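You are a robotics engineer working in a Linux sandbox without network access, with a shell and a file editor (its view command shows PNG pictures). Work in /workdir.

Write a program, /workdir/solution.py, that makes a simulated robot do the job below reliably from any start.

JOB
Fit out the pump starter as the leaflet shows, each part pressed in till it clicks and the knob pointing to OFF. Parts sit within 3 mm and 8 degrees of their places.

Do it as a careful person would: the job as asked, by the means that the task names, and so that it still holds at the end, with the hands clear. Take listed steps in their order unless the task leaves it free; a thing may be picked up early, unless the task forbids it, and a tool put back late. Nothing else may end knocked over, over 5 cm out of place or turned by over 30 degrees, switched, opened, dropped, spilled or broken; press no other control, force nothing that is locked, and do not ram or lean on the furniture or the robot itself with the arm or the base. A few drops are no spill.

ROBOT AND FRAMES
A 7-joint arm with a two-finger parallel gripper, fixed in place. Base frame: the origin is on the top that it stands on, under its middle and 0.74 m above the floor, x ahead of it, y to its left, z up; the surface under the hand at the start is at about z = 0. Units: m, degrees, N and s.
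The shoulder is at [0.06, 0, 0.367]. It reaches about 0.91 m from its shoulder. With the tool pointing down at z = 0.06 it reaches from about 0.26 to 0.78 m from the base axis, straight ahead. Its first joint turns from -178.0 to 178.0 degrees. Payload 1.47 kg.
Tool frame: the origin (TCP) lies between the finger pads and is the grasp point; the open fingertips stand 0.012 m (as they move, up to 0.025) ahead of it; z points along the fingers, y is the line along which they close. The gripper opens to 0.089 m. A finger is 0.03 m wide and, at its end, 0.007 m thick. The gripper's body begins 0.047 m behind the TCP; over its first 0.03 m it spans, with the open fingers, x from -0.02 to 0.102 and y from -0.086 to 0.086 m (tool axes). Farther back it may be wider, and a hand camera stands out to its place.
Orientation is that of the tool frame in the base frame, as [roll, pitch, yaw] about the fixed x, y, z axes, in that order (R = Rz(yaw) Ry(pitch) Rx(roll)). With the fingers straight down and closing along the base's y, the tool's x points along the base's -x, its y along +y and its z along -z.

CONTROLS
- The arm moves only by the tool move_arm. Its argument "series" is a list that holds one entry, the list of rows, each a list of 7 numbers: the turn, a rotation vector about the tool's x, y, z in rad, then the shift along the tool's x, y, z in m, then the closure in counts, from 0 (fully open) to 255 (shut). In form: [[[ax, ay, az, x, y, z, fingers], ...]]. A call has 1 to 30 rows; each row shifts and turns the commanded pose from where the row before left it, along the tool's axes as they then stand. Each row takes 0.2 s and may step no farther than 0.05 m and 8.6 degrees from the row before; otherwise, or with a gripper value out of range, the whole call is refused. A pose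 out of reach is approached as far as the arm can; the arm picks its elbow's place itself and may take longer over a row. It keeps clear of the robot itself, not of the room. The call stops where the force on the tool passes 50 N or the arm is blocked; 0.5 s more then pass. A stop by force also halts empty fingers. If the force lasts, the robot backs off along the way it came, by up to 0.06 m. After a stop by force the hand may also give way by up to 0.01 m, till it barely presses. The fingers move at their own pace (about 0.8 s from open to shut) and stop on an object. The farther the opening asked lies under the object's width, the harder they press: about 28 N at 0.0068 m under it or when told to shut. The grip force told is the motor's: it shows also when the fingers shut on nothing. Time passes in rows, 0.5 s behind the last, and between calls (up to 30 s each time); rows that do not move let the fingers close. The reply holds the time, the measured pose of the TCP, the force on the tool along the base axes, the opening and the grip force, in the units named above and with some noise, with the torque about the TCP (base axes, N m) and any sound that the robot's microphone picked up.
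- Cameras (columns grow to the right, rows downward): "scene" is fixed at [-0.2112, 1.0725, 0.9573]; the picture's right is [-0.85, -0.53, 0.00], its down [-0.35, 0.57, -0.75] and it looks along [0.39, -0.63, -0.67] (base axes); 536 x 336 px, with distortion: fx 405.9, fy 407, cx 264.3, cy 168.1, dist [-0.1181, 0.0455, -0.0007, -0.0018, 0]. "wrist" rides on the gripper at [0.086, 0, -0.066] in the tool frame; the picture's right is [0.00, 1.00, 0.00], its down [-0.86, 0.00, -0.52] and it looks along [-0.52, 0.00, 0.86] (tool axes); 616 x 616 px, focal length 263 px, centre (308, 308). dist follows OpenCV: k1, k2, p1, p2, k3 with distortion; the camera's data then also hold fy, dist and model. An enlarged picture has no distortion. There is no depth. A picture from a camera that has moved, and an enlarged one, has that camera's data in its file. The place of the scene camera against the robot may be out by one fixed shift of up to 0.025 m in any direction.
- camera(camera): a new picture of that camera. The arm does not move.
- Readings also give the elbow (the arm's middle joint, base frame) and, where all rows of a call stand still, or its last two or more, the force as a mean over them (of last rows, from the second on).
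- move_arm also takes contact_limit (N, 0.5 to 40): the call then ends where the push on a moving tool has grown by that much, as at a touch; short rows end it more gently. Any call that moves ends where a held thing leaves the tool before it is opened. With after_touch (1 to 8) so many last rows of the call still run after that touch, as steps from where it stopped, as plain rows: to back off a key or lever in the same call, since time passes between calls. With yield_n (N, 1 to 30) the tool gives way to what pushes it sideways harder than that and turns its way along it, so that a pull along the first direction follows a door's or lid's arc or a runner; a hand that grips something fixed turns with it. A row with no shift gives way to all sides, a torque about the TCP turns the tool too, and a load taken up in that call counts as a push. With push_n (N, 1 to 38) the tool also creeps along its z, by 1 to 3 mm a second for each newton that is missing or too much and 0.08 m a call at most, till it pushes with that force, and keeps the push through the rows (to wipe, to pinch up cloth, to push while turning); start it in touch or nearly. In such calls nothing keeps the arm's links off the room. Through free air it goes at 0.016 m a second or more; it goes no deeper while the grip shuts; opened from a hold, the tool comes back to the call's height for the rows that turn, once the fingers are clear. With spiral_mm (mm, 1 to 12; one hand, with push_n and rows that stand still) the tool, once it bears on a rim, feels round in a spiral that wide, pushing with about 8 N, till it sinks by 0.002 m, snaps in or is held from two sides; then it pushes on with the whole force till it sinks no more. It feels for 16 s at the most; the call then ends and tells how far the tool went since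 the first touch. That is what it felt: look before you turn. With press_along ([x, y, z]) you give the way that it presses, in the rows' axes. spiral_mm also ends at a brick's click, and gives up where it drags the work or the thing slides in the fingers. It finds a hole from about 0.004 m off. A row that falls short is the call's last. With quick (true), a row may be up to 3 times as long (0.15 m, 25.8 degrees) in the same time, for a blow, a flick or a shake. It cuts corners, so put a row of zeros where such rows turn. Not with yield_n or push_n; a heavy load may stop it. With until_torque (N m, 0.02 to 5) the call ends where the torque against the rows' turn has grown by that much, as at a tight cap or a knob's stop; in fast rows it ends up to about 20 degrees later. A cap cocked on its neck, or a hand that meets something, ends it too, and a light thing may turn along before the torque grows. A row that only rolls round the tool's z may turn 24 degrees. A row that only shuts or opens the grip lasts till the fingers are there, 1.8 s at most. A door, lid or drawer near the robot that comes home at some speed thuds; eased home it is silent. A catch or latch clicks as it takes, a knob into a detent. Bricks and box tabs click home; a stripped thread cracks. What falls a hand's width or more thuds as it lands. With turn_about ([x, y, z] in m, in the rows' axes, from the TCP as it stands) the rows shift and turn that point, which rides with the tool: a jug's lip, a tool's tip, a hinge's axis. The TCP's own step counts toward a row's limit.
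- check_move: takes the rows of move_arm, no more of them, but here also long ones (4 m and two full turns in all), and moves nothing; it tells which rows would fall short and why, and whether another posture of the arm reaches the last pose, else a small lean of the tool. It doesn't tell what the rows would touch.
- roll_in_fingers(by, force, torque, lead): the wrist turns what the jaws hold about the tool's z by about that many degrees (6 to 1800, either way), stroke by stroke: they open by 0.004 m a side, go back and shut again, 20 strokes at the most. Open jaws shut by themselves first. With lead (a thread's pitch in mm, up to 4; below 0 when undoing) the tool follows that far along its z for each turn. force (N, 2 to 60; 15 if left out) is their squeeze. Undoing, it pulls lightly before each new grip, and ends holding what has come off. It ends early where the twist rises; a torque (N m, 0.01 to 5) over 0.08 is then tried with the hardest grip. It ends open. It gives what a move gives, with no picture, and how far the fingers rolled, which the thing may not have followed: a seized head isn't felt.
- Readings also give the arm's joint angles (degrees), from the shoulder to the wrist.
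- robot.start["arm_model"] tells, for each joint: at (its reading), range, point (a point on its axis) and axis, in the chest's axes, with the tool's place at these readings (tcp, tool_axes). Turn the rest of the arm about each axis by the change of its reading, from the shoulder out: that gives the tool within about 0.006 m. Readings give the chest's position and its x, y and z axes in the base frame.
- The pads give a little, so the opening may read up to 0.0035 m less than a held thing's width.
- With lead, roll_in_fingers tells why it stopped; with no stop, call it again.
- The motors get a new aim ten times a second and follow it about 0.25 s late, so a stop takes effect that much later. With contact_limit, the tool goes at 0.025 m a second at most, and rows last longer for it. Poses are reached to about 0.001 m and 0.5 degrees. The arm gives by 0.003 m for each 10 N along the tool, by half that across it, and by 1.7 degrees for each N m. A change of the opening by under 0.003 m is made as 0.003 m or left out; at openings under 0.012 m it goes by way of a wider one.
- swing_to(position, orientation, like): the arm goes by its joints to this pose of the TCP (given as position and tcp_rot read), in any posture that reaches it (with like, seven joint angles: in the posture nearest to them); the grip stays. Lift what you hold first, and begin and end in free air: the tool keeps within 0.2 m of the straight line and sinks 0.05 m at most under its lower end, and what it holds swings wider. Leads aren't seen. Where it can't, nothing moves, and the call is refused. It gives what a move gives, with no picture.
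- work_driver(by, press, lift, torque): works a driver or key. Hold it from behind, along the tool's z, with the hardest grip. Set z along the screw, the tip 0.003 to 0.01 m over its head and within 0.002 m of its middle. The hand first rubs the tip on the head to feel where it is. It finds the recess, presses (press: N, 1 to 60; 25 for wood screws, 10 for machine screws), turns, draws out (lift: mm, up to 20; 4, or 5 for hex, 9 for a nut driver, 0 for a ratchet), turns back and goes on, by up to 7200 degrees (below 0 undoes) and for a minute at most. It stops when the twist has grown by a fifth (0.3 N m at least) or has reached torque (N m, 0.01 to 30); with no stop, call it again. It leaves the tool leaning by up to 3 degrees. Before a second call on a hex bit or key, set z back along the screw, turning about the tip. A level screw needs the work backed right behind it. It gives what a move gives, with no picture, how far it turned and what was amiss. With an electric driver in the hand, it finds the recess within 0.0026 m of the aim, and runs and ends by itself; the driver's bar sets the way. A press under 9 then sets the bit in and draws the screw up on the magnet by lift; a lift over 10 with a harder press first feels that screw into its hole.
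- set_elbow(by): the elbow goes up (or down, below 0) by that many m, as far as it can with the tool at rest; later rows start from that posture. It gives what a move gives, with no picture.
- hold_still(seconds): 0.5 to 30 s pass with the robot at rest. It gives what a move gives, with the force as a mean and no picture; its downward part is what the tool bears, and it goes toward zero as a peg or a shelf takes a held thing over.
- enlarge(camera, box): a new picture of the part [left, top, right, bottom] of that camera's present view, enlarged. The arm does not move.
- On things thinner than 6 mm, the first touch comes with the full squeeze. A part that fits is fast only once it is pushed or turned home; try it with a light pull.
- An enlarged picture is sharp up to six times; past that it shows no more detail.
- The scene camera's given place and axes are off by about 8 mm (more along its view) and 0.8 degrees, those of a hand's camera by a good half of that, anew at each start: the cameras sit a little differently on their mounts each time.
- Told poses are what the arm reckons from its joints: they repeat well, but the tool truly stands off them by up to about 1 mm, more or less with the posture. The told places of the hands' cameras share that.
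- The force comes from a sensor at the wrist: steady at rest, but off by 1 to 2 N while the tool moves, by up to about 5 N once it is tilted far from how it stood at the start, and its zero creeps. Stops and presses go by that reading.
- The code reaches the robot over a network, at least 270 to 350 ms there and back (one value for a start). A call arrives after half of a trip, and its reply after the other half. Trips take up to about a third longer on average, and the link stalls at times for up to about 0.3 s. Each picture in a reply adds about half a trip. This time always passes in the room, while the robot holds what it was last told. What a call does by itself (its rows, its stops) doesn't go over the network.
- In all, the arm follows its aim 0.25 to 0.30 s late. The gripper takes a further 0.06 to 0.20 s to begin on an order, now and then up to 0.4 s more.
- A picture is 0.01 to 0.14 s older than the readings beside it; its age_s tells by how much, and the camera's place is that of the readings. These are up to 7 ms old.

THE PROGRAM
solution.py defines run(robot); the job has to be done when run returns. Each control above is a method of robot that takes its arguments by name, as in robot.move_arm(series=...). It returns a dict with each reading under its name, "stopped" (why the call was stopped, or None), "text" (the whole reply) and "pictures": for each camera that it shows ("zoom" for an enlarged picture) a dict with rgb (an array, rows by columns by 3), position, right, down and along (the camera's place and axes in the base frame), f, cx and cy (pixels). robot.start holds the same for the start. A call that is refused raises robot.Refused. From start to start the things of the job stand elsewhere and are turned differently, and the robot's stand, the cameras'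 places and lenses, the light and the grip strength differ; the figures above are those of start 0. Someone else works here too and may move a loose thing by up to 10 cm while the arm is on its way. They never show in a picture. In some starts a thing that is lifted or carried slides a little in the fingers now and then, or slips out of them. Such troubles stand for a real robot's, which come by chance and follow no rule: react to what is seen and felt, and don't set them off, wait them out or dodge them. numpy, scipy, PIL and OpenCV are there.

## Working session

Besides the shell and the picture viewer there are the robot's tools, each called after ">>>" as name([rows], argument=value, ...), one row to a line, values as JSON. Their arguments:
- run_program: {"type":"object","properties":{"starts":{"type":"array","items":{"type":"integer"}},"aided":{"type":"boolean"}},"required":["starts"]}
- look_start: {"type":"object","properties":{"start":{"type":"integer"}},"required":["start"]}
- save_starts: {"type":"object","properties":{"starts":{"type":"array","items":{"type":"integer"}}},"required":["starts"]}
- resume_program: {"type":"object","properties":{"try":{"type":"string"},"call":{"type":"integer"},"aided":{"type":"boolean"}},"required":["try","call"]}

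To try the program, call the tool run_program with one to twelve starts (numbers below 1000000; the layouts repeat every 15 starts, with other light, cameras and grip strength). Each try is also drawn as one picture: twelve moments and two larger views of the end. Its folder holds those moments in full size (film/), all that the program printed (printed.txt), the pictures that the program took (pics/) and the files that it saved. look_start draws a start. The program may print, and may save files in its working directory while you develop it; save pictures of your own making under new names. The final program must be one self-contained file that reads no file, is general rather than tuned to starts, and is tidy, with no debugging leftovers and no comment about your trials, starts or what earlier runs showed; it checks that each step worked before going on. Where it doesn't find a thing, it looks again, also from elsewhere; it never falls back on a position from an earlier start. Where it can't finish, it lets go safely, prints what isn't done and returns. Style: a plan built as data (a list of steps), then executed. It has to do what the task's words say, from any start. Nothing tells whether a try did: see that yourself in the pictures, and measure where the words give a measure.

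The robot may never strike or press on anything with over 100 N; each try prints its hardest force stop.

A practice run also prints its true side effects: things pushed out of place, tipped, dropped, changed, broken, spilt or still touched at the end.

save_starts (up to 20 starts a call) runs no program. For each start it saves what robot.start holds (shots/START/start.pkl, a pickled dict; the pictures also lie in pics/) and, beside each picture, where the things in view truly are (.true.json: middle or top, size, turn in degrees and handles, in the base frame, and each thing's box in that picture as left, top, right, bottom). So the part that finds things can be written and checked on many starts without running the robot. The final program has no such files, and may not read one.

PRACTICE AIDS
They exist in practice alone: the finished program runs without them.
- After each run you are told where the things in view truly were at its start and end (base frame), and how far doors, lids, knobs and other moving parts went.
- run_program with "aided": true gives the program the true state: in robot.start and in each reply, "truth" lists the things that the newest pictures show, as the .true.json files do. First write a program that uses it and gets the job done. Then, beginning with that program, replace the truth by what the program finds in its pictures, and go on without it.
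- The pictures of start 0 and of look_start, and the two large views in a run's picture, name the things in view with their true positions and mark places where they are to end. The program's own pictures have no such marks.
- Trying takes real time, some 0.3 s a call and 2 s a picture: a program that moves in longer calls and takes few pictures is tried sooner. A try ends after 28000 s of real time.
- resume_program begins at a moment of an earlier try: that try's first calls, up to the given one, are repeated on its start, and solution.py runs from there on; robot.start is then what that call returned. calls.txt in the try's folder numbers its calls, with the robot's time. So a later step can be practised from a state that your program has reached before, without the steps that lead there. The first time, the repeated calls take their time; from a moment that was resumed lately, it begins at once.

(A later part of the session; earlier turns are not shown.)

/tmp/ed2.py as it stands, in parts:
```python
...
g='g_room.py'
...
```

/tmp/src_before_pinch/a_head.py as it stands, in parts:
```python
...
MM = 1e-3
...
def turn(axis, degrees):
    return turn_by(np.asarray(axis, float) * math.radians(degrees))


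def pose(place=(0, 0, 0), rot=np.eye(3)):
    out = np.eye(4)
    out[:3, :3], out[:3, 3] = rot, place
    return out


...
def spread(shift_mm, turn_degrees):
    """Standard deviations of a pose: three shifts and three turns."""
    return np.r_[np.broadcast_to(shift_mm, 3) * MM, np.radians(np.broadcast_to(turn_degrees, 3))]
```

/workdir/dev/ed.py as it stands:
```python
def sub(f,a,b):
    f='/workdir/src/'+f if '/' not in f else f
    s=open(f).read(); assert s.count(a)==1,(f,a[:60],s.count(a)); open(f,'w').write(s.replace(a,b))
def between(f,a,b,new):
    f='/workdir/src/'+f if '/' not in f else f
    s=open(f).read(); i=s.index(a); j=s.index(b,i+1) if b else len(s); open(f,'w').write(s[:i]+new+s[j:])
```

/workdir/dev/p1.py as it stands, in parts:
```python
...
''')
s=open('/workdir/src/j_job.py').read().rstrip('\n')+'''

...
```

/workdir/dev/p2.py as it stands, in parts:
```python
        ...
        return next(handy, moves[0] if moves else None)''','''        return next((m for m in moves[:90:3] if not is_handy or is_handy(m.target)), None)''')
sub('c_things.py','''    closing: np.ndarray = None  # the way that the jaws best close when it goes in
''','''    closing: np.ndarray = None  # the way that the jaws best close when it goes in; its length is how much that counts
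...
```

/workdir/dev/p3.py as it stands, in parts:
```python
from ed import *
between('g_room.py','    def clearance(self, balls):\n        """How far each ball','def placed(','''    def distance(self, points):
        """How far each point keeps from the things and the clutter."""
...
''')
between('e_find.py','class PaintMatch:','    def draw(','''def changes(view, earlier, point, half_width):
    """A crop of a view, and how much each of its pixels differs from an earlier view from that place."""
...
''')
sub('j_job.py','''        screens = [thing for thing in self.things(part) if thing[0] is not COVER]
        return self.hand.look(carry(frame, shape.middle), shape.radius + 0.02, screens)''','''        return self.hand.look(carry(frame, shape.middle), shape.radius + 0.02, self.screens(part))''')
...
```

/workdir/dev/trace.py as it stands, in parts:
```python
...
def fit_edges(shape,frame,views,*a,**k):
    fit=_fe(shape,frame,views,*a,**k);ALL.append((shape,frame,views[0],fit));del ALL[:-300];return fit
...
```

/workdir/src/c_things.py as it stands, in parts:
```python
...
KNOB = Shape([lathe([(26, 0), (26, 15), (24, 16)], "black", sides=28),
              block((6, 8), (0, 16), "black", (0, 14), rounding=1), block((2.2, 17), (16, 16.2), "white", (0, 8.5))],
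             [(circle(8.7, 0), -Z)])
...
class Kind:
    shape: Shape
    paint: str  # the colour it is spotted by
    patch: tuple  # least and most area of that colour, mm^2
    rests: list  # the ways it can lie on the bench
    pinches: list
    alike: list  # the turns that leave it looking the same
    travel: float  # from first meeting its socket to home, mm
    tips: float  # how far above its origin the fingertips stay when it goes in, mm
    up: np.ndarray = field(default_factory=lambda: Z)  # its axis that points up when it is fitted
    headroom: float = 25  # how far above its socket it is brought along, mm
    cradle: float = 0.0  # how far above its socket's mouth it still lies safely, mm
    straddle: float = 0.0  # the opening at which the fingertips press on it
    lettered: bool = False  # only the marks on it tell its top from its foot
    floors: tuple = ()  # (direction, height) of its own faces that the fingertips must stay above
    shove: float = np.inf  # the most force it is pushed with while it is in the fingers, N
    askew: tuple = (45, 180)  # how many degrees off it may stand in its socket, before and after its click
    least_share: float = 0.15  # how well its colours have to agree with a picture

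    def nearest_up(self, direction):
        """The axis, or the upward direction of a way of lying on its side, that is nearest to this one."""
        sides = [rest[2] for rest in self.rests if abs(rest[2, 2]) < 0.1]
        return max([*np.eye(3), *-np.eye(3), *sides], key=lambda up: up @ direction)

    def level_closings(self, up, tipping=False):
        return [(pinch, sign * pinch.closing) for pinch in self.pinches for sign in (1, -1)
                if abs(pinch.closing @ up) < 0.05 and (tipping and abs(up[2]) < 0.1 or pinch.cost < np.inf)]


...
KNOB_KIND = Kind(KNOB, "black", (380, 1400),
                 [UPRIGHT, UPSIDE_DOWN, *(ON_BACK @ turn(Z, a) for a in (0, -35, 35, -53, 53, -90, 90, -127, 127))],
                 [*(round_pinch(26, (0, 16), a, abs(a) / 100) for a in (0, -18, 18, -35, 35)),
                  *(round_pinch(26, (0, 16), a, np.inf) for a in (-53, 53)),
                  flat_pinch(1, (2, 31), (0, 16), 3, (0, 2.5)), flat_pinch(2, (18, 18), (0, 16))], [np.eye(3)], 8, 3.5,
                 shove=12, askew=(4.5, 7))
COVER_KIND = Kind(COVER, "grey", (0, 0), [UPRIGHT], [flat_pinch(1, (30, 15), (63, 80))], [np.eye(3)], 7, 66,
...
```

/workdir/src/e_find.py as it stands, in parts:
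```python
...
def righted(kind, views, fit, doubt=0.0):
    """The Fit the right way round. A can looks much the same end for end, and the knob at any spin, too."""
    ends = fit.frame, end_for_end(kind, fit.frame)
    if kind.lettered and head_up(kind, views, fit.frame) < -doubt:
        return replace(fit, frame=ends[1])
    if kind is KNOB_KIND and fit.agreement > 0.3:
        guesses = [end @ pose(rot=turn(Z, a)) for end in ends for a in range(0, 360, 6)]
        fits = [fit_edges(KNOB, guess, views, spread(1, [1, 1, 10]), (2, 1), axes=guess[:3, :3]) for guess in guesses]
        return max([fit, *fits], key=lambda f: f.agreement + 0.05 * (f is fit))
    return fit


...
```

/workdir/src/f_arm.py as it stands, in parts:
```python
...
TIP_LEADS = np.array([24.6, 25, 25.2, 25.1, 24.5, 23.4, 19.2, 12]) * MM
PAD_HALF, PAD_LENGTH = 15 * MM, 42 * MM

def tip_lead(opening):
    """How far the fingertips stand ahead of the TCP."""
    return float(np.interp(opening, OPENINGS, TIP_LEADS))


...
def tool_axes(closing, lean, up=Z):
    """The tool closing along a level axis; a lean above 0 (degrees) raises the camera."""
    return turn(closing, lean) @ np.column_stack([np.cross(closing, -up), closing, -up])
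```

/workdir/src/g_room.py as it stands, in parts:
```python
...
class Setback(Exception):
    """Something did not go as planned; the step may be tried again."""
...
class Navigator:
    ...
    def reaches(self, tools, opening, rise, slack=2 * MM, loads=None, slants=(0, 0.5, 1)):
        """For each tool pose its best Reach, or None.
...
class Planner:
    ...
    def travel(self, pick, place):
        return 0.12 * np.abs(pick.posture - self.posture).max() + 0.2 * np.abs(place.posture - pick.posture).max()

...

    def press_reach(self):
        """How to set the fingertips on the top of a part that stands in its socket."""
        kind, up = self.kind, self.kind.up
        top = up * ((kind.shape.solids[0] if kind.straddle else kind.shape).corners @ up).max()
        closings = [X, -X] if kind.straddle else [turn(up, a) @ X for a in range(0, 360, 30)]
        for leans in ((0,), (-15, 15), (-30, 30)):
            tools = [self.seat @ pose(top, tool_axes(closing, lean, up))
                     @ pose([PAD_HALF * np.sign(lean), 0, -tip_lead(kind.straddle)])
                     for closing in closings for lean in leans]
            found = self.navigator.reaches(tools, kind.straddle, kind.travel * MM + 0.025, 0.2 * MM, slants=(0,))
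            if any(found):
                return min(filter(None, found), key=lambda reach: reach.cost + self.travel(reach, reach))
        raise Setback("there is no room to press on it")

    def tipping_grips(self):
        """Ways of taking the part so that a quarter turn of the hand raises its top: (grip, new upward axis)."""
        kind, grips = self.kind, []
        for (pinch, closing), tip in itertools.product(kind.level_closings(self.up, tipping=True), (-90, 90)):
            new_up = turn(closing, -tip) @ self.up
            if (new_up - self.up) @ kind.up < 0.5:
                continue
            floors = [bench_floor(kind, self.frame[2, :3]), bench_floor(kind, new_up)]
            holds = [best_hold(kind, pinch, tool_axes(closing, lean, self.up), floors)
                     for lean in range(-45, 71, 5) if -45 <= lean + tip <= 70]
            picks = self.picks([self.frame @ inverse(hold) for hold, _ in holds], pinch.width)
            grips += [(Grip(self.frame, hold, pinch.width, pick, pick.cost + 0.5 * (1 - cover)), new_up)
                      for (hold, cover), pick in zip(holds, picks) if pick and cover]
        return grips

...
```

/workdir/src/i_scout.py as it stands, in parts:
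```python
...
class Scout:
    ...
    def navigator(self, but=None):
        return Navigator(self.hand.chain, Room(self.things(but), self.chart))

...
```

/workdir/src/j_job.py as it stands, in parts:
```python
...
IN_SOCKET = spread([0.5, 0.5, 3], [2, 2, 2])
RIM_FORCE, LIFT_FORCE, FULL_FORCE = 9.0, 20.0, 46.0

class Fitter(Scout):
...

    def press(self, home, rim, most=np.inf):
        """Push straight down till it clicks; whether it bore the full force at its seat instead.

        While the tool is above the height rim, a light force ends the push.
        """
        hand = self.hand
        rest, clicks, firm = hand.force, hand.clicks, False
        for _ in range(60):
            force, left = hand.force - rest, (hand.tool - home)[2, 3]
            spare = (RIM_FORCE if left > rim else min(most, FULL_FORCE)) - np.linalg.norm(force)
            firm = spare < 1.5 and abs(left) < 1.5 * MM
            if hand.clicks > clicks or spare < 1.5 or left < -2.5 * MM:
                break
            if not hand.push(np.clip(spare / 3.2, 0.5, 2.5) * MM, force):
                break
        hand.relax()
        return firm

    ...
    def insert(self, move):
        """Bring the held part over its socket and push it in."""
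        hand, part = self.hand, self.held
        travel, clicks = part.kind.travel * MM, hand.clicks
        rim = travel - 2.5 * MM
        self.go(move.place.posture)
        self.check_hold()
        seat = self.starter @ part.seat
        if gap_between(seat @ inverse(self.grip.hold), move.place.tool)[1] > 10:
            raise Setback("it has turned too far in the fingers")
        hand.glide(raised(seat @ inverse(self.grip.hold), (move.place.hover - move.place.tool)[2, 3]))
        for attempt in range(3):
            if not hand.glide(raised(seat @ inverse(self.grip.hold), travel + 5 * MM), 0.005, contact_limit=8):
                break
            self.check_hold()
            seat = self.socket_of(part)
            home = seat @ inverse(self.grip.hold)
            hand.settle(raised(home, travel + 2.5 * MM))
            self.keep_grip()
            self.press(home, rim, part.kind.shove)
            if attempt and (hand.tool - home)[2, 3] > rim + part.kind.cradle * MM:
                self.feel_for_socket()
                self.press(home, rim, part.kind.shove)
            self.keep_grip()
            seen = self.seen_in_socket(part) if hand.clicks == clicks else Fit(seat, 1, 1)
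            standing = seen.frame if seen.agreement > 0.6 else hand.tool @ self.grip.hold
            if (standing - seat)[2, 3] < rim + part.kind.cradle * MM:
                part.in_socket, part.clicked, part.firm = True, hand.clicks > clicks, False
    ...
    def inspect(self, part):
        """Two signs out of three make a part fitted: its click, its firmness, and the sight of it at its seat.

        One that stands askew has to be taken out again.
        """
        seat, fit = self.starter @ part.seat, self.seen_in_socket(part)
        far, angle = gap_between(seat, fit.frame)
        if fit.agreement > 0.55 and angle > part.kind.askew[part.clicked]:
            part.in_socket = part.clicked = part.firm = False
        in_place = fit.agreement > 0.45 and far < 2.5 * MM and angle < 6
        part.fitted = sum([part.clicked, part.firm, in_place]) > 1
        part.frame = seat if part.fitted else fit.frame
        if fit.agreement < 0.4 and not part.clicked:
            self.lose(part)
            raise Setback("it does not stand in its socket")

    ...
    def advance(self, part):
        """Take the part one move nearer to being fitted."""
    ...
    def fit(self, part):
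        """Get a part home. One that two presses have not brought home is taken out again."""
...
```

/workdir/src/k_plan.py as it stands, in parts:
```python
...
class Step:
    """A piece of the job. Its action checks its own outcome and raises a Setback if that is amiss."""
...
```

>>> run_program(starts=[70,71,72,73,74,76,78,83])

```text
start 70: the program ran to its end; ended at 1448 s after 965 calls; force stops 0; side effects: none; picture: runs/030_start70/film.png
truly, at the start (base frame, m): black start capacitor middle [0.198, 0.468, 0.018], turned 65.0 degrees; silver run capacitor middle [0.444, 0.097, 0.014], turned 68.0 degrees; orange plug-in relay middle [0.354, 0.393, 0.011], turned -84.0 degrees; green overload trip middle [0.324, 0.635, 0.013], turned -1.0 degrees; cartridge fuse middle [0.228, 0.06, 0.007], turned -163.0 degrees; cartridge fuse middle [0.221, 0.583, 0.007], turned 101.0 degrees; red link plug middle [0.186, 0.183, 0.007], turned 27.0 degrees; yellow link plug middle [0.393, 0.491, 0.007], turned -163.0 degrees; blue link plug middle [0.428, 0.283, 0.007], turned -98.0 degrees; clear starter cover middle [0.239, -0.14, 0.04], turned -106.0 degrees; black pointer knob middle [0.442, -0.061, 0.008], turned -108.0 degrees; pump starter leaflet middle [0.596, 0.214, 0.133], turned -90.0 degrees
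truly, at the end (base frame, m): black start capacitor middle [0.356, 0.254, 0.04], turned -29.0 degrees; silver run capacitor middle [0.356, 0.198, 0.037], turned -77.0 degrees; orange plug-in relay middle [0.356, 0.145, 0.034], turned -90.0 degrees; green overload trip middle [0.356, 0.089, 0.033], turned -90.0 degrees; cartridge fuse middle [0.29, 0.264, 0.023], turned -90.0 degrees; cartridge fuse middle [0.29, 0.228, 0.023], turned 90.0 degrees; red link plug middle [0.289, 0.187, 0.026], turned -90.0 degrees; yellow link plug middle [0.289, 0.153, 0.026], turned 89.0 degrees; blue link plug middle [0.289, 0.119, 0.026], turned 90.0 degrees; clear starter cover middle [0.32, 0.17, 0.054], turned -90.0 degrees; black pointer knob middle [0.291, 0.079, 0.085], turned -90.0 degrees; pump starter leaflet middle [0.596, 0.214, 0.133], turned -90.0 degrees
undone []

start 71: the program ran to its end; ended at 1268 s after 857 calls; force stops 0; side effects: none; picture: runs/030_start71/film.png
truly, at the start (base frame, m): black start capacitor middle [0.698, -0.341, 0.018], turned 27.0 degrees; silver run capacitor middle [0.798, -0.196, 0.014], turned -100.0 degrees; orange plug-in relay middle [0.717, -0.232, 0.011], turned 18.0 degrees; green overload trip middle [0.822, -0.32, 0.013], turned 120.0 degrees; cartridge fuse middle [0.531, -0.098, 0.007], turned -104.0 degrees; cartridge fuse middle [0.792, -0.389, 0.007], turned 87.0 degrees; red link plug middle [0.473, -0.165, 0.007], turned -93.0 degrees; yellow link plug middle [0.578, -0.177, 0.007], turned -71.0 degrees; blue link plug middle [0.632, -0.119, 0.007], turned 115.0 degrees; clear starter cover middle [0.206, -0.322, 0.04], turned -155.0 degrees; black pointer knob middle [0.252,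 -0.147, 0.008], turned -125.0 degrees
truly, at the end (base frame, m): black start capacitor middle [0.554, -0.305, 0.041], turned -135.0 degrees; silver run capacitor middle [0.498, -0.306, 0.037], turned 105.0 degrees; orange plug-in relay middle [0.445, -0.306, 0.034], turned 0.0 degrees; green overload trip middle [0.389, -0.306, 0.033], turned 180.0 degrees; cartridge fuse middle [0.564, -0.24, 0.023], turned 180.0 degrees; cartridge fuse middle [0.528, -0.239, 0.023], turned 0.0 degrees; red link plug middle [0.487, -0.239, 0.026], turned 0.0 degrees; yellow link plug middle [0.453, -0.239, 0.026], turned 0.0 degrees; blue link plug middle [0.419, -0.239, 0.026], turned 0.0 degrees; clear starter cover middle [0.47, -0.27, 0.054], turned 180.0 degrees; black pointer knob middle [0.379, -0.241, 0.085], turned 180.0 degrees; pump starter leaflet middle [0.513, -0.572, 0.133], turned -179.0 degrees
undone []

start 72: the program ran to its end; ended at 1439 s after 930 calls; force stops 0; side effects: none; picture: runs/030_start72/film.png
truly, at the start (base frame, m): black start capacitor middle [0.614, 0.176, 0.018], turned -1.0 degrees; silver run capacitor middle [0.602, -0.003, 0.014], turned 111.0 degrees; orange plug-in relay middle [0.615, 0.316, 0.011], turned -133.0 degrees; green overload trip middle [0.71, 0.143, 0.013], turned 167.0 degrees; cartridge fuse middle [0.551, 0.14, 0.007], turned -102.0 degrees; cartridge fuse middle [0.697, 0.247, 0.007], turned -119.0 degrees; red link plug middle [0.354, 0.352, 0.007], turned 23.0 degrees; yellow link plug middle [0.571, 0.285, 0.007], turned -146.0 degrees; blue link plug middle [0.629, 0.091, 0.007], turned -130.0 degrees; clear starter cover middle [0.285, -0.229, 0.04], turned -125.0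 degrees; black pointer knob middle [0.243, 0.073, 0.008], turned -162.0 degrees
truly, at the end (base frame, m): black start capacitor middle [0.537, 0.034, 0.04], turned -44.0 degrees; silver run capacitor middle [0.498, -0.005, 0.037], turned 93.0 degrees; orange plug-in relay middle [0.46, -0.043, 0.035], turned -135.0 degrees; green overload trip middle [0.421, -0.083, 0.033], turned -135.0 degrees; cartridge fuse middle [0.497, 0.088, 0.024], turned -135.0 degrees; cartridge fuse middle [0.472, 0.063, 0.023], turned -135.0 degrees; red link plug middle [0.443, 0.034, 0.026], turned -135.0 degrees; yellow link plug middle [0.419, 0.01, 0.026], turned -136.0 degrees; blue link plug middle [0.395, -0.014, 0.026], turned 45.0 degrees; clear starter cover middle [0.453, 0.0, 0.054], turned -135.0 degrees; black pointer knob middle [0.367, -0.043, 0.085], turned -130.0 degrees; pump starter leaflet middle [0.645, -0.166, 0.133], turned -136.0 degrees
fit the overload trip: the fingers did not close on it
undone []

start 73: the program ran to its end; ended at 1460 s after 956 calls; force stops 0; side effects: none; picture: runs/030_start73/film.png
truly, at the start (base frame, m): black start capacitor middle [0.604, -0.313, 0.018], turned -32.0 degrees; silver run capacitor middle [0.541, -0.399, 0.014], turned -156.0 degrees; orange plug-in relay middle [0.64, -0.476, 0.011], turned 146.0 degrees; green overload trip middle [0.449, -0.358, 0.013], turned -144.0 degrees; cartridge fuse middle [0.525, -0.297, 0.007], turned -90.0 degrees; cartridge fuse middle [0.401, -0.2, 0.007], turned 33.0 degrees; red link plug middle [0.722, -0.406, 0.007], turned 50.0 degrees; yellow link plug middle [0.642, -0.116, 0.007], turned -1.0 degrees; blue link plug middle [0.303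, -0.136, 0.007], turned 68.0 degrees; clear starter cover middle [-0.037, -0.399, 0.04], turned -171.0 degrees; black pointer knob middle [0.232, -0.44, 0.008], turned -98.0 degrees; pump starter leaflet middle [0.268, -0.621, 0.133], turned -179.0 degrees
truly, at the end (base frame, m): black start capacitor middle [0.354, -0.356, 0.04], turned -105.0 degrees; silver run capacitor middle [0.298, -0.356, 0.037], turned 0.0 degrees; orange plug-in relay middle [0.245, -0.356, 0.034], turned 180.0 degrees; green overload trip middle [0.189, -0.356, 0.033], turned -180.0 degrees; cartridge fuse middle [0.328, -0.289, 0.023], turned -180.0 degrees; cartridge fuse middle [0.364, -0.29, 0.023], turned 0.0 degrees; red link plug middle [0.287, -0.289, 0.026], turned -2.0 degrees; yellow link plug middle [0.253, -0.289, 0.026], turned 178.0 degrees; blue link plug middle [0.219, -0.289, 0.026], turned 0.0 degrees; clear starter cover middle [0.27, -0.32, 0.054], turned 180.0 degrees; black pointer knob middle [0.179, -0.291, 0.085], turned -177.0 degrees; pump starter leaflet middle [0.268, -0.621, 0.133], turned -179.0 degrees
fit the knob, pointing to OFF: it is caught on something
undone []

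start 74: the program ran to its end; ended at 1228 s after 858 calls; force stops 0; side effects: none; picture: runs/030_start74/film.png
truly, at the start (base frame, m): black start capacitor middle [0.622, 0.321, 0.018], turned -152.0 degrees; silver run capacitor middle [0.544, 0.182, 0.014], turned 73.0 degrees; orange plug-in relay middle [0.854, 0.085, 0.011], turned 108.0 degrees; green overload trip middle [0.461, 0.268, 0.013], turned 110.0 degrees; cartridge fuse middle [0.317, 0.093, 0.007], turned 118.0 degrees; cartridge fuse middle [0.713, 0.29, 0.007], turned 132.0 degrees; red link plug middle [0.383, 0.32, 0.007], turned -114.0 degrees; yellow link plug middle [0.654, 0.174, 0.007], turned -49.0 degrees; blue link plug middle [0.72, 0.181, 0.007], turned 49.0 degrees; clear starter cover middle [0.268, -0.166, 0.04], turned -154.0 degrees; black pointer knob middle [0.373, 0.062, 0.008], turned -169.0 degrees; pump starter leaflet middle [0.629, -0.171, 0.133], turned -136.0 degrees
truly, at the end (base frame, m): black start capacitor middle [0.572, 0.069, 0.04], turned 75.0 degrees; silver run capacitor middle [0.533, 0.03, 0.037], turned 109.0 degrees; orange plug-in relay middle [0.495, -0.008, 0.035], turned 45.0 degrees; green overload trip middle [0.456, -0.047, 0.033], turned -135.0 degrees; cartridge fuse middle [0.533, 0.123, 0.023], turned 45.0 degrees; cartridge fuse middle [0.507, 0.098, 0.023], turned 45.0 degrees; red link plug middle [0.478, 0.069, 0.026], turned -135.0 degrees; yellow link plug middle [0.454, 0.045, 0.026], turned -136.0 degrees; blue link plug middle [0.43, 0.021, 0.026], turned 45.0 degrees; clear starter cover middle [0.488, 0.035, 0.054], turned -135.0 degrees; black pointer knob middle [0.403, -0.008, 0.085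], turned -135.0 degrees; pump starter leaflet middle [0.629, -0.171, 0.133], turned -136.0 degrees
undone []

start 76: the program ran to its end; ended at 1311 s after 884 calls; force stops 0; side effects: none; picture: runs/030_start76/film.png
truly, at the start (base frame, m): black start capacitor middle [0.644, -0.294, 0.018], turned -42.0 degrees; silver run capacitor middle [0.56, -0.233, 0.014], turned 1.0 degrees; orange plug-in relay middle [0.617, -0.033, 0.011], turned -76.0 degrees; green overload trip middle [0.707, -0.462, 0.013], turned -69.0 degrees; cartridge fuse middle [0.599, -0.14, 0.007], turned 47.0 degrees; cartridge fuse middle [0.763, -0.236, 0.007], turned 88.0 degrees; red link plug middle [0.463, -0.151, 0.007], turned -24.0 degrees; yellow link plug middle [0.643, -0.216, 0.007], turned -38.0 degrees; blue link plug middle [0.582, -0.39, 0.007], turned 131.0 degrees; clear starter cover middle [0.126, -0.333, 0.04], turned 160.0 degrees; black pointer knob middle [0.309, -0.166, 0.008], turned 66.0 degrees
truly, at the end (base frame, m): black start capacitor middle [0.504, -0.306, 0.04], turned 16.0 degrees; silver run capacitor middle [0.448, -0.306, 0.037], turned 6.0 degrees; orange plug-in relay middle [0.395, -0.306, 0.034], turned 0.0 degrees; green overload trip middle [0.339, -0.306, 0.033], turned -180.0 degrees; cartridge fuse middle [0.514, -0.24, 0.023], turned 0.0 degrees; cartridge fuse middle [0.478, -0.24, 0.023], turned 0.0 degrees; red link plug middle [0.437, -0.239, 0.026], turned 180.0 degrees; yellow link plug middle [0.403, -0.239, 0.026], turned 180.0 degrees; blue link plug middle [0.369, -0.239, 0.026], turned 0.0 degrees; clear starter cover middle [0.42, -0.27, 0.054], turned 180.0 degrees; black pointer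 knob middle [0.329, -0.241, 0.085], turned -178.0 degrees; pump starter leaflet middle [0.42, -0.559, 0.133], turned 180.0 degrees
undone []

start 78: the program ran to its end; ended at 1318 s after 893 calls; force stops 0; side effects: none; picture: runs/030_start78/film.png
truly, at the start (base frame, m): black start capacitor middle [0.014, -0.194, 0.018], turned 55.0 degrees; silver run capacitor middle [0.154, -0.193, 0.014], turned -104.0 degrees; orange plug-in relay middle [0.32, -0.141, 0.011], turned 136.0 degrees; green overload trip middle [0.495, -0.229, 0.013], turned -148.0 degrees; cartridge fuse middle [0.223, -0.371, 0.007], turned -69.0 degrees; cartridge fuse middle [0.168, 0.091, 0.007], turned 74.0 degrees; red link plug middle [0.276, -0.309, 0.007], turned 6.0 degrees; yellow link plug middle [0.257, -0.128, 0.007], turned 114.0 degrees; blue link plug middle [0.293, 0.083, 0.007], turned -48.0 degrees; clear starter cover middle [0.553, -0.542, 0.04], turned -19.0 degrees; black pointer knob middle [0.582, -0.308, 0.008], turned 148.0 degrees; pump starter leaflet middle [0.608, -0.081, 0.133], turned -47.0 degrees
truly, at the end (base frame, m): black start capacitor middle [0.355, -0.205, 0.04], turned 0.0 degrees; silver run capacitor middle [0.395, -0.244, 0.037], turned 101.0 degrees; orange plug-in relay middle [0.432, -0.282, 0.035], turned 135.0 degrees; green overload trip middle [0.472, -0.322, 0.033], turned -45.0 degrees; cartridge fuse middle [0.301, -0.245, 0.023], turned -45.0 degrees; cartridge fuse middle [0.326, -0.271, 0.023], turned -45.0 degrees; red link plug middle [0.355, -0.3, 0.026], turned -45.0 degrees; yellow link plug middle [0.379, -0.324, 0.026], turned -44.0 degrees; blue link plug middle [0.403, -0.348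, 0.026], turned -45.0 degrees; clear starter cover middle [0.389, -0.29, 0.054], turned -45.0 degrees; black pointer knob middle [0.433, -0.375, 0.085], turned -45.0 degrees; pump starter leaflet middle [0.608, -0.081, 0.133], turned -47.0 degrees
fit the blue link plug: the arm stopped on its way (the held thing left the tool; the commanded pose is now the measured one)
undone []

start 83: the program ran to its end; ended at 1316 s after 881 calls; force stops 0; side effects: none; picture: runs/030_start83/film.png
truly, at the start (base frame, m): black start capacitor middle [0.716, -0.19, 0.018], turned -54.0 degrees; silver run capacitor middle [0.807, -0.263, 0.014], turned 32.0 degrees; orange plug-in relay middle [0.506, -0.371, 0.011], turned -10.0 degrees; green overload trip middle [0.533, -0.304, 0.013], turned -37.0 degrees; cartridge fuse middle [0.329, -0.41, 0.007], turned 81.0 degrees; cartridge fuse middle [0.624, -0.106, 0.007], turned -9.0 degrees; red link plug middle [0.791, -0.356, 0.007], turned 111.0 degrees; yellow link plug middle [0.426, -0.407, 0.007], turned 43.0 degrees; blue link plug middle [0.614, -0.244, 0.007], turned -5.0 degrees; clear starter cover middle [0.03, -0.359, 0.04], turned 175.0 degrees; black pointer knob middle [0.247, -0.093, 0.008], turned 133.0 degrees; pump starter leaflet middle [0.337, -0.57, 0.133], turned 179.0 degrees
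truly, at the end (base frame, m): black start capacitor middle [0.404, -0.306, 0.04], turned 0.0 degrees; silver run capacitor middle [0.348, -0.306, 0.037], turned -60.0 degrees; orange plug-in relay middle [0.295, -0.306, 0.035], turned 0.0 degrees; green overload trip middle [0.239, -0.306, 0.033], turned -180.0 degrees; cartridge fuse middle [0.414, -0.239, 0.023], turned 0.0 degrees; cartridge fuse middle [0.378, -0.239, 0.023], turned 0.0 degrees; red link plug middle [0.337, -0.239, 0.026], turned 0.0 degrees; yellow link plug middle [0.303, -0.239, 0.026], turned 0.0 degrees; blue link plug middle [0.269, -0.239, 0.026], turned 0.0 degrees; clear starter cover middle [0.32, -0.27, 0.054], turned 180.0 degrees; black pointer knob middle [0.229, -0.241, 0.085], turned -180.0 degrees; pump starter leaflet middle [0.337, -0.57, 0.133], turned 179.0 degrees
undone []
```

```bash
cd /workdir; for s in 72 73 76; do echo "## $s"; tac runs/030_start$s/trace.txt | sed '/== knob/q' | tac | grep -vE "^  (starter)|POSTURE" | cut -c1-190; done; cd dev; python3 an.py 030 | grep -v "knob"
```

```text
## 72
== knob call 857
 move #861 SEAT 25>25 w26 skew0 c2.2 from [0.31 0.1 ] to [ 0.37 -0.04]
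  confirm #864 a0.95 s1.00 [-0.02 0.09 -0.40 -0.24 0.14 5.90]
  first #868 a0.92 s0.67 a0 0.92 w25.5 [-1.16 -0.30 0.47 -0.01 -0.01 0.04]
  hold #872 a1.00 s0.67 a0 1.00 w25.5 same
  hold #875 a0.98 s0.67 a0 0.98 w25.5 same
  press #879 from [0.26 0.11 10.70 -0.01 0.07 -0.14]
     8.2:-0 6.0:0 2.3:0 1.6:4 1.5:10 -> none [0.46 0.21 1.60 -0.01 0.07 -0.14] F [-0.2  0.   0.8]
  inspect #886 a0.99 s0.67 [-0.01 1.32 0.65 -0.23 -0.00 -0.45]
  inspect #889 a0.99 s1.00 [0.03 1.28 0.41 -0.65 -0.10 -0.68]
  press #894 from [-0.28 -0.16 12.00 -0.08 -0.29 0.09]
     9.3:0 7.0:0 5.0:-0 1.5:0 0.7:4 0.7:14 0.7:16 0.6:21 0.5:27 -0.5:30(4)* -> CLICK [0.92 0.34 -0.30 -0.23 -0.45 -0.41] F [ 0.1 -0.1  1.3]
  inspect #908 a1.00 s1.00 [0.13 0.55 -0.36 -0.96 0.25 4.64]
END undone [] calls 930 t 1438.6
## 73
== knob call 785
 move #788 SEAT -12>-12 w26 skew0 c1.7 from [ 0.27 -0.47] to [ 0.18 -0.29]
  confirm #792 a0.98 s1.00 [0.18 1.37 -0.48 -0.45 -0.45 -0.44]
  first #796 a0.98 s0.80 a0 0.98 w25.5 [0.32 -0.67 0.24 -0.20 0.10 0.50]
  hold #801 a0.98 s0.79 a0 0.98 w25.5 same
  hold #804 a0.98 s0.79 a0 0.98 w25.5 same
  press #806 from [0.30 0.02 10.43 -0.08 -0.06 0.12]
     8.5:0 5.6:0 3.1:0 1.2:4 1.0:10 1.1:9 1.0:12 -> none [0.30 -0.28 1.23 -0.24 0.05 0.12] F [-0.2 -0.6  1.2]
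  inspect #815 a0.99 s0.80 [0.69 0.43 1.19 0.05 0.36 -0.20]
  inspect #818 a0.93 s1.00 [0.46 0.20 0.68 -0.73 0.57 -0.12]
  press #824 from [-0.16 -0.20 12.10 -0.24 -0.21 -0.11]
     9.2:0 7.0:0 4.6:0 2.1:-0 0.8:6 0.9:7 1.0:15 0.9:22 0.8:26 -0.3:32* -> CLICK [0.14 -3.20 -0.10 -0.27 -0.07 -0.11] F [0.6 0.5 0.9]
  inspect #838 a0.98 s1.00 [0.50 0.30 -0.60 -0.75 0.61 9.50]
 move #838 SEAT -11>-12 w26 skew0 c0.5 from [ 0.18 -0.29] to [ 0.18 -0.29]
  confirm #841 a0.99 s1.00 [-0.28 0.84 -0.29 0.08 -0.54 1.63]
  first #845 a0.96 s0.86 a0 0.96 w26.1 [-0.39 -0.74 -0.38 -0.02 -0.12 0.25]
   #846 t1289 move_arm heard: pop / stopped in row 2: FORCE F [-1.9, -0.7, 1.5]
  SETBACK #848 fit the knob, pointing to OFF it is caught on something
  LOSE knob #853 [ 0.18 -0.29  0.08]
  CHANGE #872 [ 91.27 -32.05  83.36]
  TUMBLED #872 a0.80 s1.00 share0.94 up [ 0.02 -0.01  1.  ] at [ 0.18 -0.29  0.08] 5s
 move #872 SEAT 12>12 w26 skew0 c0.9 from [ 0.18 -0.29] to [ 0.18 -0.29]
  confirm #878 a1.00 s1.00 [0.30 -0.34 0.45 -0.04 -0.68 -0.44]
  first #882 a0.97 s0.73 a0 0.97 w25.5 [-0.71 -0.68 -0.29 -0.23 0.23 -0.47]
  hold #885 a1.00 s0.73 a0 1.00 w25.5 same
  hold #888 a0.99 s0.73 a0 0.99 w25.5 same
  press #896 from [1.05 -0.05 10.59 0.12 0.15 -0.19]
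     8.8:3 8.7:9 -> none [0.45 0.05 8.69 0.12 0.15 -0.19] F [0.  0.3 0.4]
  inspect #900 a0.99 s0.75 [0.46 -0.02 8.98 0.29 -0.84 0.30]
  hold #902 a0.99 s0.73 a0 0.99 w25.5 same
  press #904 from [-0.11 -0.10 10.06 0.00 0.00 0.06]
     8.2:0 8.1:6 8.1:8 -> none [-0.61 -0.60 7.86 -0.06 -0.08 0.03] F [-0.2 -0.1 -0.5]
   #909 t1391 move_arm the tool went since the first touch: [-0.0001, 0.0014, -0.0085] / stopped in row 5: it sank and bears again, or is held from two sides; the commanded pose is now the m
  press #910 from [-0.81 -0.20 0.06 -0.41 -0.06 0.09]
     -0.0:5 -0.1:11 -> none [-0.71 -0.30 0.06 -0.41 -0.06 0.09] F [0.  0.3 0.6]
  inspect #914 a1.00 s0.76 [-0.52 -0.16 0.95 0.43 -1.18 0.03]
  inspect #917 a1.00 s1.00 [-0.63 -0.12 0.84 -0.03 -0.32 -0.03]
  press #927 from [-0.46 1.20 11.30 -0.04 0.14 -0.21]
     8.9:0 6.6:0 3.2:0 1.8:0 0.8:8 1.0:10 0.9:18 0.8:23(4) 0.6:29(5) -0.2:32* -> CLICK [-0.16 -0.60 0.10 -0.46 -0.19 -0.20] F [-0.2 -0.4  1.6]
  inspect #941 a1.00 s1.00 [-0.70 -0.22 -0.81 0.42 -0.53 2.57]
END undone [] calls 956 t 1459.4
## 76
== knob call 794
 move #798 bench -24>-24 w31 skew0 c2.4 from [ 0.31 -0.17] to [ 0.37 -0.1 ]
  confirm #805 a1.00 s1.00 [-0.09 -0.18 -0.19 0.05 0.04 -5.96]
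  first #809 a1.00 s0.74 a0 1.00 w30.8 [0.68 0.17 0.47 0.27 0.24 0.80]
  hold #812 a1.00 s0.74 a0 1.00 w30.8 same
 move #817 SEAT 0>0 w26 skew0 c0.6 from [ 0.37 -0.1 ] to [ 0.33 -0.24]
  confirm #821 a0.98 s1.00 [-0.21 0.02 -0.34 0.10 -0.08 0.03]
  first #825 a0.98 s0.74 a0 0.98 w25.9 [0.01 0.13 0.67 0.10 0.16 0.08]
  hold #831 a0.99 s0.74 a0 0.99 w25.9 same
  hold #834 a0.98 s0.74 a0 0.98 w25.9 same
  press #836 from [-0.11 0.31 10.58 -0.26 -0.11 0.16]
     8.0:0 5.3:-0 3.0:-0 0.9:0 0.8:7 0.8:10 0.7:11 -> none [0.29 -0.39 0.88 -0.26 -0.01 0.16] F [-0.2  0.2  0.6]
  inspect #845 a0.97 s0.74 [0.42 -0.18 0.87 0.04 0.64 0.22]
  inspect #848 a0.98 s1.00 [0.37 -0.62 0.44 0.94 0.35 0.20]
  press #852 from [-0.17 0.14 12.40 -0.10 0.00 0.04]
     10.0:0 7.4:0 4.4:0 2.4:0 0.7:1 0.8:8 0.9:14 0.8:18 -0.4:24* -> CLICK [0.83 -1.06 -0.30 -0.00 -0.20 0.04] F [ 0.5 -0.2  0.6]
  inspect #865 a1.00 s1.00 [0.25 -0.59 -0.85 0.29 0.16 2.52]
END undone [] calls 884 t 1310.8
##### 030_start70
   relay | 10.0:-0 9.3:3 8.3:6 8.0:7 -> none
   relay | 10.3:0 9.6:5 8.7:7 8.4:8 -> none
   relay | #339 t499 move_arm the tool went since the first touch: [0.0, -0.0007, -0.0014] / stopped in row 5: it sank and bears again, or is held from two sides; the commanded pose
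   first fus | move #452 SEAT 25>25 w51 skew0 c6.6 from [0.23 0.06] to [0.29 0.26]
   red link  | 10.1:0 10.3:6 10.3:8 -> none
##### 030_start71
   cover | starter #764 a0.47 s0.47 [-0.04 0.08 -0.04 0.00 -0.00 -0.00]
##### 030_start72
   overload  | SETBACK #335 fit the overload trip the fingers did not close on it
   overload  | LOSE overload trip #338 [0.71 0.12 0.01]
##### 030_start73
   cover | starter #751 a0.53 s0.48 [0.20 -0.09 0.07 0.01 -0.01 0.05]
##### 030_start74
##### 030_start76
   cover | starter #759 a0.51 s0.48 [-0.00 0.22 -0.04 -0.00 -0.01 0.01]
##### 030_start78
    | REFUSED swing_to it found no way there; nothing moved
   start cap | 17.6:1 17.0:4 16.0:7 15.8:8 -> none
   second fu | move #455 bench 48>48 w14 skew0 c5.4 from [0.17 0.09] to [ 0.28 -0.4 ]
   blue link | #534 t788 swing_to stopped: LEFT TOOL F [0.3, 0.4, 0.1]
   blue link | SETBACK #534 fit the blue link plug the arm stopped on its way (LEFT TOOL)
   blue link | LOSE blue link plug #538 [ 0.3  -0.1   0.08]
   cover | starter #793 a0.55 s0.46 [-0.17 -0.00 -0.05 0.01 0.02 -0.02]
##### 030_start83
   yellow li | inspect #602 a0.70 s0.85 [0.04 -0.18 0.98 1.26 0.25 0.80]
   cover | starter #756 a0.52 s0.47 [-0.11 -0.35 0.08 0.00 -0.00 -0.01]
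```

```bash
cd /workdir/dev; cat > /tmp/x.py <<'E'
from ed import *
between('g_room.py','    def press_reach(','    def tipping_grips(','''    def press_reach(self):
        """How to set the fingertips on the top of a part that stands in its socket.

        A pointer that is free to spin is pressed with one corner of them, on its axis.
        """
        kind, up = self.kind, self.kind.up
        top = up * ((kind.shape.solids[0] if kind.straddle else kind.shape).corners @ up).max()
        closings = [X, -X] if kind.straddle else [turn(up, a) @ X for a in range(0, 360, 30)]
        for leans in ((0,), (-15, 15), (-30, 30))[kind.spins:]:
            tools = [self.seat @ pose(top, tool_axes(closing, lean, up) @ turn(X, 10 * kind.spins))
                     @ pose([PAD_HALF * np.sign(lean), -TIP_THICKNESS * kind.spins, -tip_lead(kind.straddle)])
                     for closing in closings for lean in leans]
            found = self.navigator.reaches(tools, kind.straddle, kind.travel * MM + 0.025, 0.2 * MM, slants=(0,))
            if any(found):
                return min(filter(None, found), key=lambda reach: reach.cost + self.travel(reach, reach))
        raise Setback("there is no room to press on it")

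''')
sub('f_arm.py',"PAD_HALF, PAD_LENGTH = 15 * MM, 42 * MM","PAD_HALF, PAD_LENGTH, TIP_THICKNESS = 15 * MM, 42 * MM, 7 * MM")
sub('c_things.py',"""    shove: float = np.inf  # the most force it is pushed with while it is in the fingers, N
    askew: tuple = (45, 180)  # how many degrees off it may stand in its socket, before and after its click
""","""    spins: bool = False  # its socket does not set the way it points
""")
sub('c_things.py',"""[np.eye(3)], 8, 3.5,
                 shove=12, askew=(4.5, 7))""","""[np.eye(3)], 8, 3.5,
                 spins=True)""")
sub('j_job.py',"def press(self, home, rim, most=np.inf):","def press(self, home, rim, most=FULL_FORCE):")
sub('j_job.py',"min(most, FULL_FORCE))","most)")
sub('j_job.py',"RIM_FORCE, LIFT_FORCE, FULL_FORCE = 9.0, 20.0, 46.0","RIM_FORCE, LIGHT_FORCE, LIFT_FORCE, FULL_FORCE = 9.0, 12.0, 20.0, 46.0")
sub('j_job.py',"""        rim = travel - 2.5 * MM
""","""        rim, most = travel - 2.5 * MM, LIGHT_FORCE if part.kind.spins else FULL_FORCE
""")
s=open('/workdir/src/j_job.py').read().replace("part.kind.shove)","most)");open('/workdir/src/j_job.py','w').write(s)
sub('j_job.py','"""Bring the held part over its socket and push it in."""','"""Bring the held part over its socket and push it in; lightly, if sliding in the fingers could spin it."""')
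sub('j_job.py',"""        if fit.agreement > 0.55 and angle > part.kind.askew[part.clicked]:
""","""        askew = angle > 4.5 + 2 * part.clicked if part.kind.spins else angle > 45 and not part.clicked
        if askew and fit.agreement > 0.55:
""")
sub('e_find.py',"if kind is KNOB_KIND and fit.agreement > 0.3:","if kind.spins and fit.agreement > 0.3:")
sub('e_find.py',"fits = [fit_edges(KNOB, guess, views, spread(1, [1, 1, 10]), (2, 1), axes=guess[:3, :3]) for guess in guesses]","fits = [fit_edges(kind.shape, g, views, spread(1, [1, 1, 10]), (2, 1), axes=g[:3, :3]) for g in guesses]")
E
PYTHONPATH=.:$PYTHONPATH python3 /tmp/x.py
cat > again.py <<'E'
LIFT_FORCE=38
_mp=make_plan
def make_plan(s):
    plan=_mp(s);knob=s.parts[-1]
    def again():
        if knob.fitted:
            knob.fitted=knob.in_socket=knob.clicked=knob.firm=False;s.advance(knob)
        s.fit(knob)
    return plan[:4]+plan[-4:-1]+[Step('again',again,4)]*6+plan[-1:]
E
./mk.sh trace.py e9.py again.py
```

```text
(no output)
```

>>> run_program(starts=[72,73,62,76])

```text
start 72: the program ran to its end; ended at 898 s after 510 calls; force stops 3, the hardest at 101 N; side effects: none; picture: runs/031_start72/film.png
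truly, at the start (base frame, m): black start capacitor middle [0.614, 0.176, 0.018], turned -1.0 degrees; silver run capacitor middle [0.602, -0.003, 0.014], turned 111.0 degrees; orange plug-in relay middle [0.615, 0.316, 0.011], turned -133.0 degrees; green overload trip middle [0.71, 0.143, 0.013], turned 167.0 degrees; cartridge fuse middle [0.551, 0.14, 0.007], turned -102.0 degrees; cartridge fuse middle [0.697, 0.247, 0.007], turned -119.0 degrees; red link plug middle [0.354, 0.352, 0.007], turned 23.0 degrees; yellow link plug middle [0.571, 0.285, 0.007], turned -146.0 degrees; blue link plug middle [0.629, 0.091, 0.007], turned -130.0 degrees; clear starter cover middle [0.285, -0.229, 0.04], turned -125.0 degrees; black pointer knob middle [0.243, 0.073, 0.008], turned -162.0 degrees
truly, at the end (base frame, m): black start capacitor middle [0.614, 0.176, 0.018], turned -1.0 degrees; silver run capacitor middle [0.602, -0.003, 0.014], turned 111.0 degrees; orange plug-in relay middle [0.615, 0.316, 0.011], turned -133.0 degrees; green overload trip middle [0.71, 0.143, 0.013], turned 167.0 degrees; cartridge fuse middle [0.551, 0.14, 0.007], turned -102.0 degrees; cartridge fuse middle [0.697, 0.247, 0.007], turned -119.0 degrees; red link plug middle [0.354, 0.352, 0.007], turned 23.0 degrees; yellow link plug middle [0.571, 0.285, 0.007], turned -146.0 degrees; blue link plug middle [0.629, 0.091, 0.007], turned -130.0 degrees; clear starter cover middle [0.453, 0.0, 0.054], turned -135.0 degrees; black pointer knob middle [0.368, -0.043, 0.086], turned -128.0 degrees; pump starter leaflet middle [0.653, -0.168, 0.133], turned -134.0 degrees
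again: the arm stopped on its way (the force on the tool passed its limit at 88 N (the readings are from after the stop); the commanded pose is now the measured one)
again: the arm stopped on its way (the force on the tool passed its limit at 50 N (the readings are from after the stop); the commanded pose is now the measured one)
again: it is not where it was
again: it is not where it was
undone ['again']

start 73: the program ran to its end; ended at 1024 s after 663 calls; force stops 1, the hardest at 50 N; side effects: none; picture: runs/031_start73/film.png
truly, at the start (base frame, m): black start capacitor middle [0.604, -0.313, 0.018], turned -32.0 degrees; silver run capacitor middle [0.541, -0.399, 0.014], turned -156.0 degrees; orange plug-in relay middle [0.64, -0.476, 0.011], turned 146.0 degrees; green overload trip middle [0.449, -0.358, 0.013], turned -144.0 degrees; cartridge fuse middle [0.525, -0.297, 0.007], turned -90.0 degrees; cartridge fuse middle [0.401, -0.2, 0.007], turned 33.0 degrees; red link plug middle [0.722, -0.406, 0.007], turned 50.0 degrees; yellow link plug middle [0.642, -0.116, 0.007], turned -1.0 degrees; blue link plug middle [0.303, -0.136, 0.007], turned 68.0 degrees; clear starter cover middle [-0.037, -0.399, 0.04], turned -171.0 degrees; black pointer knob middle [0.232, -0.44, 0.008], turned -98.0 degrees; pump starter leaflet middle [0.268, -0.621, 0.133], turned -179.0 degrees
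truly, at the end (base frame, m): black start capacitor middle [0.604, -0.313, 0.018], turned -32.0 degrees; silver run capacitor middle [0.541, -0.399, 0.014], turned -156.0 degrees; orange plug-in relay middle [0.64, -0.476, 0.011], turned 146.0 degrees; green overload trip middle [0.449, -0.358, 0.013], turned -144.0 degrees; cartridge fuse middle [0.525, -0.297, 0.007], turned -90.0 degrees; cartridge fuse middle [0.401, -0.2, 0.007], turned 33.0 degrees; red link plug middle [0.722, -0.406, 0.007], turned 50.0 degrees; yellow link plug middle [0.642, -0.116, 0.007], turned -1.0 degrees; blue link plug middle [0.303, -0.136, 0.007], turned 68.0 degrees; clear starter cover middle [0.27, -0.32, 0.054], turned -180.0 degrees; black pointer knob middle [0.179, -0.291, 0.085], turned -179.0 degrees; pump starter leaflet middle [0.268, -0.621, 0.133], turned -179.0 degrees
undone []

start 62: the program ran to its end; ended at 1044 s after 671 calls; force stops 0; side effects: none; picture: runs/031_start62/film.png
truly, at the start (base frame, m): black start capacitor middle [0.679, 0.447, 0.018], turned 29.0 degrees; silver run capacitor middle [0.389, 0.3, 0.014], turned 100.0 degrees; orange plug-in relay middle [0.694, 0.266, 0.011], turned 156.0 degrees; green overload trip middle [0.571, 0.316, 0.013], turned -140.0 degrees; cartridge fuse middle [0.387, 0.17, 0.007], turned -75.0 degrees; cartridge fuse middle [0.741, 0.379, 0.007], turned 54.0 degrees; red link plug middle [0.685, 0.142, 0.007], turned -170.0 degrees; yellow link plug middle [0.838, 0.15, 0.007], turned -29.0 degrees; blue link plug middle [0.492, 0.253, 0.007], turned -176.0 degrees; clear starter cover middle [0.329, -0.105, 0.04], turned -123.0 degrees; black pointer knob middle [0.307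, 0.175, 0.008], turned -145.0 degrees
truly, at the end (base frame, m): black start capacitor middle [0.679, 0.447, 0.018], turned 29.0 degrees; silver run capacitor middle [0.389, 0.3, 0.014], turned 100.0 degrees; orange plug-in relay middle [0.694, 0.266, 0.011], turned 156.0 degrees; green overload trip middle [0.571, 0.316, 0.013], turned -140.0 degrees; cartridge fuse middle [0.387, 0.17, 0.007], turned -75.0 degrees; cartridge fuse middle [0.741, 0.379, 0.007], turned 54.0 degrees; red link plug middle [0.685, 0.142, 0.007], turned -170.0 degrees; yellow link plug middle [0.838, 0.15, 0.007], turned -29.0 degrees; blue link plug middle [0.492, 0.253, 0.007], turned -176.0 degrees; clear starter cover middle [0.488, 0.106, 0.054], turned -135.0 degrees; black pointer knob middle [0.403, 0.063, 0.085], turned -135.0 degrees; pump starter leaflet middle [0.679, -0.124, 0.133], turned -136.0 degrees
undone []

start 76: the program ran to its end; ended at 925 s after 616 calls; force stops 1, the hardest at 50 N; side effects: none; picture: runs/031_start76/film.png
truly, at the start (base frame, m): black start capacitor middle [0.644, -0.294, 0.018], turned -42.0 degrees; silver run capacitor middle [0.56, -0.233, 0.014], turned 1.0 degrees; orange plug-in relay middle [0.617, -0.033, 0.011], turned -76.0 degrees; green overload trip middle [0.707, -0.462, 0.013], turned -69.0 degrees; cartridge fuse middle [0.599, -0.14, 0.007], turned 47.0 degrees; cartridge fuse middle [0.763, -0.236, 0.007], turned 88.0 degrees; red link plug middle [0.463, -0.151, 0.007], turned -24.0 degrees; yellow link plug middle [0.643, -0.216, 0.007], turned -38.0 degrees; blue link plug middle [0.582, -0.39, 0.007], turned 131.0 degrees; clear starter cover middle [0.126, -0.333, 0.04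], turned 160.0 degrees; black pointer knob middle [0.309, -0.166, 0.008], turned 66.0 degrees
truly, at the end (base frame, m): black start capacitor middle [0.644, -0.294, 0.018], turned -42.0 degrees; silver run capacitor middle [0.56, -0.233, 0.014], turned 1.0 degrees; orange plug-in relay middle [0.617, -0.033, 0.011], turned -76.0 degrees; green overload trip middle [0.707, -0.462, 0.013], turned -69.0 degrees; cartridge fuse middle [0.599, -0.14, 0.007], turned 47.0 degrees; cartridge fuse middle [0.763, -0.236, 0.007], turned 88.0 degrees; red link plug middle [0.463, -0.151, 0.007], turned -24.0 degrees; yellow link plug middle [0.643, -0.216, 0.007], turned -38.0 degrees; blue link plug middle [0.582, -0.39, 0.007], turned 131.0 degrees; clear starter cover middle [0.42, -0.27, 0.054], turned -180.0 degrees; black pointer knob middle [0.329, -0.241, 0.085], turned 180.0 degrees; pump starter leaflet middle [0.42, -0.559, 0.133], turned 180.0 degrees
undone []
```

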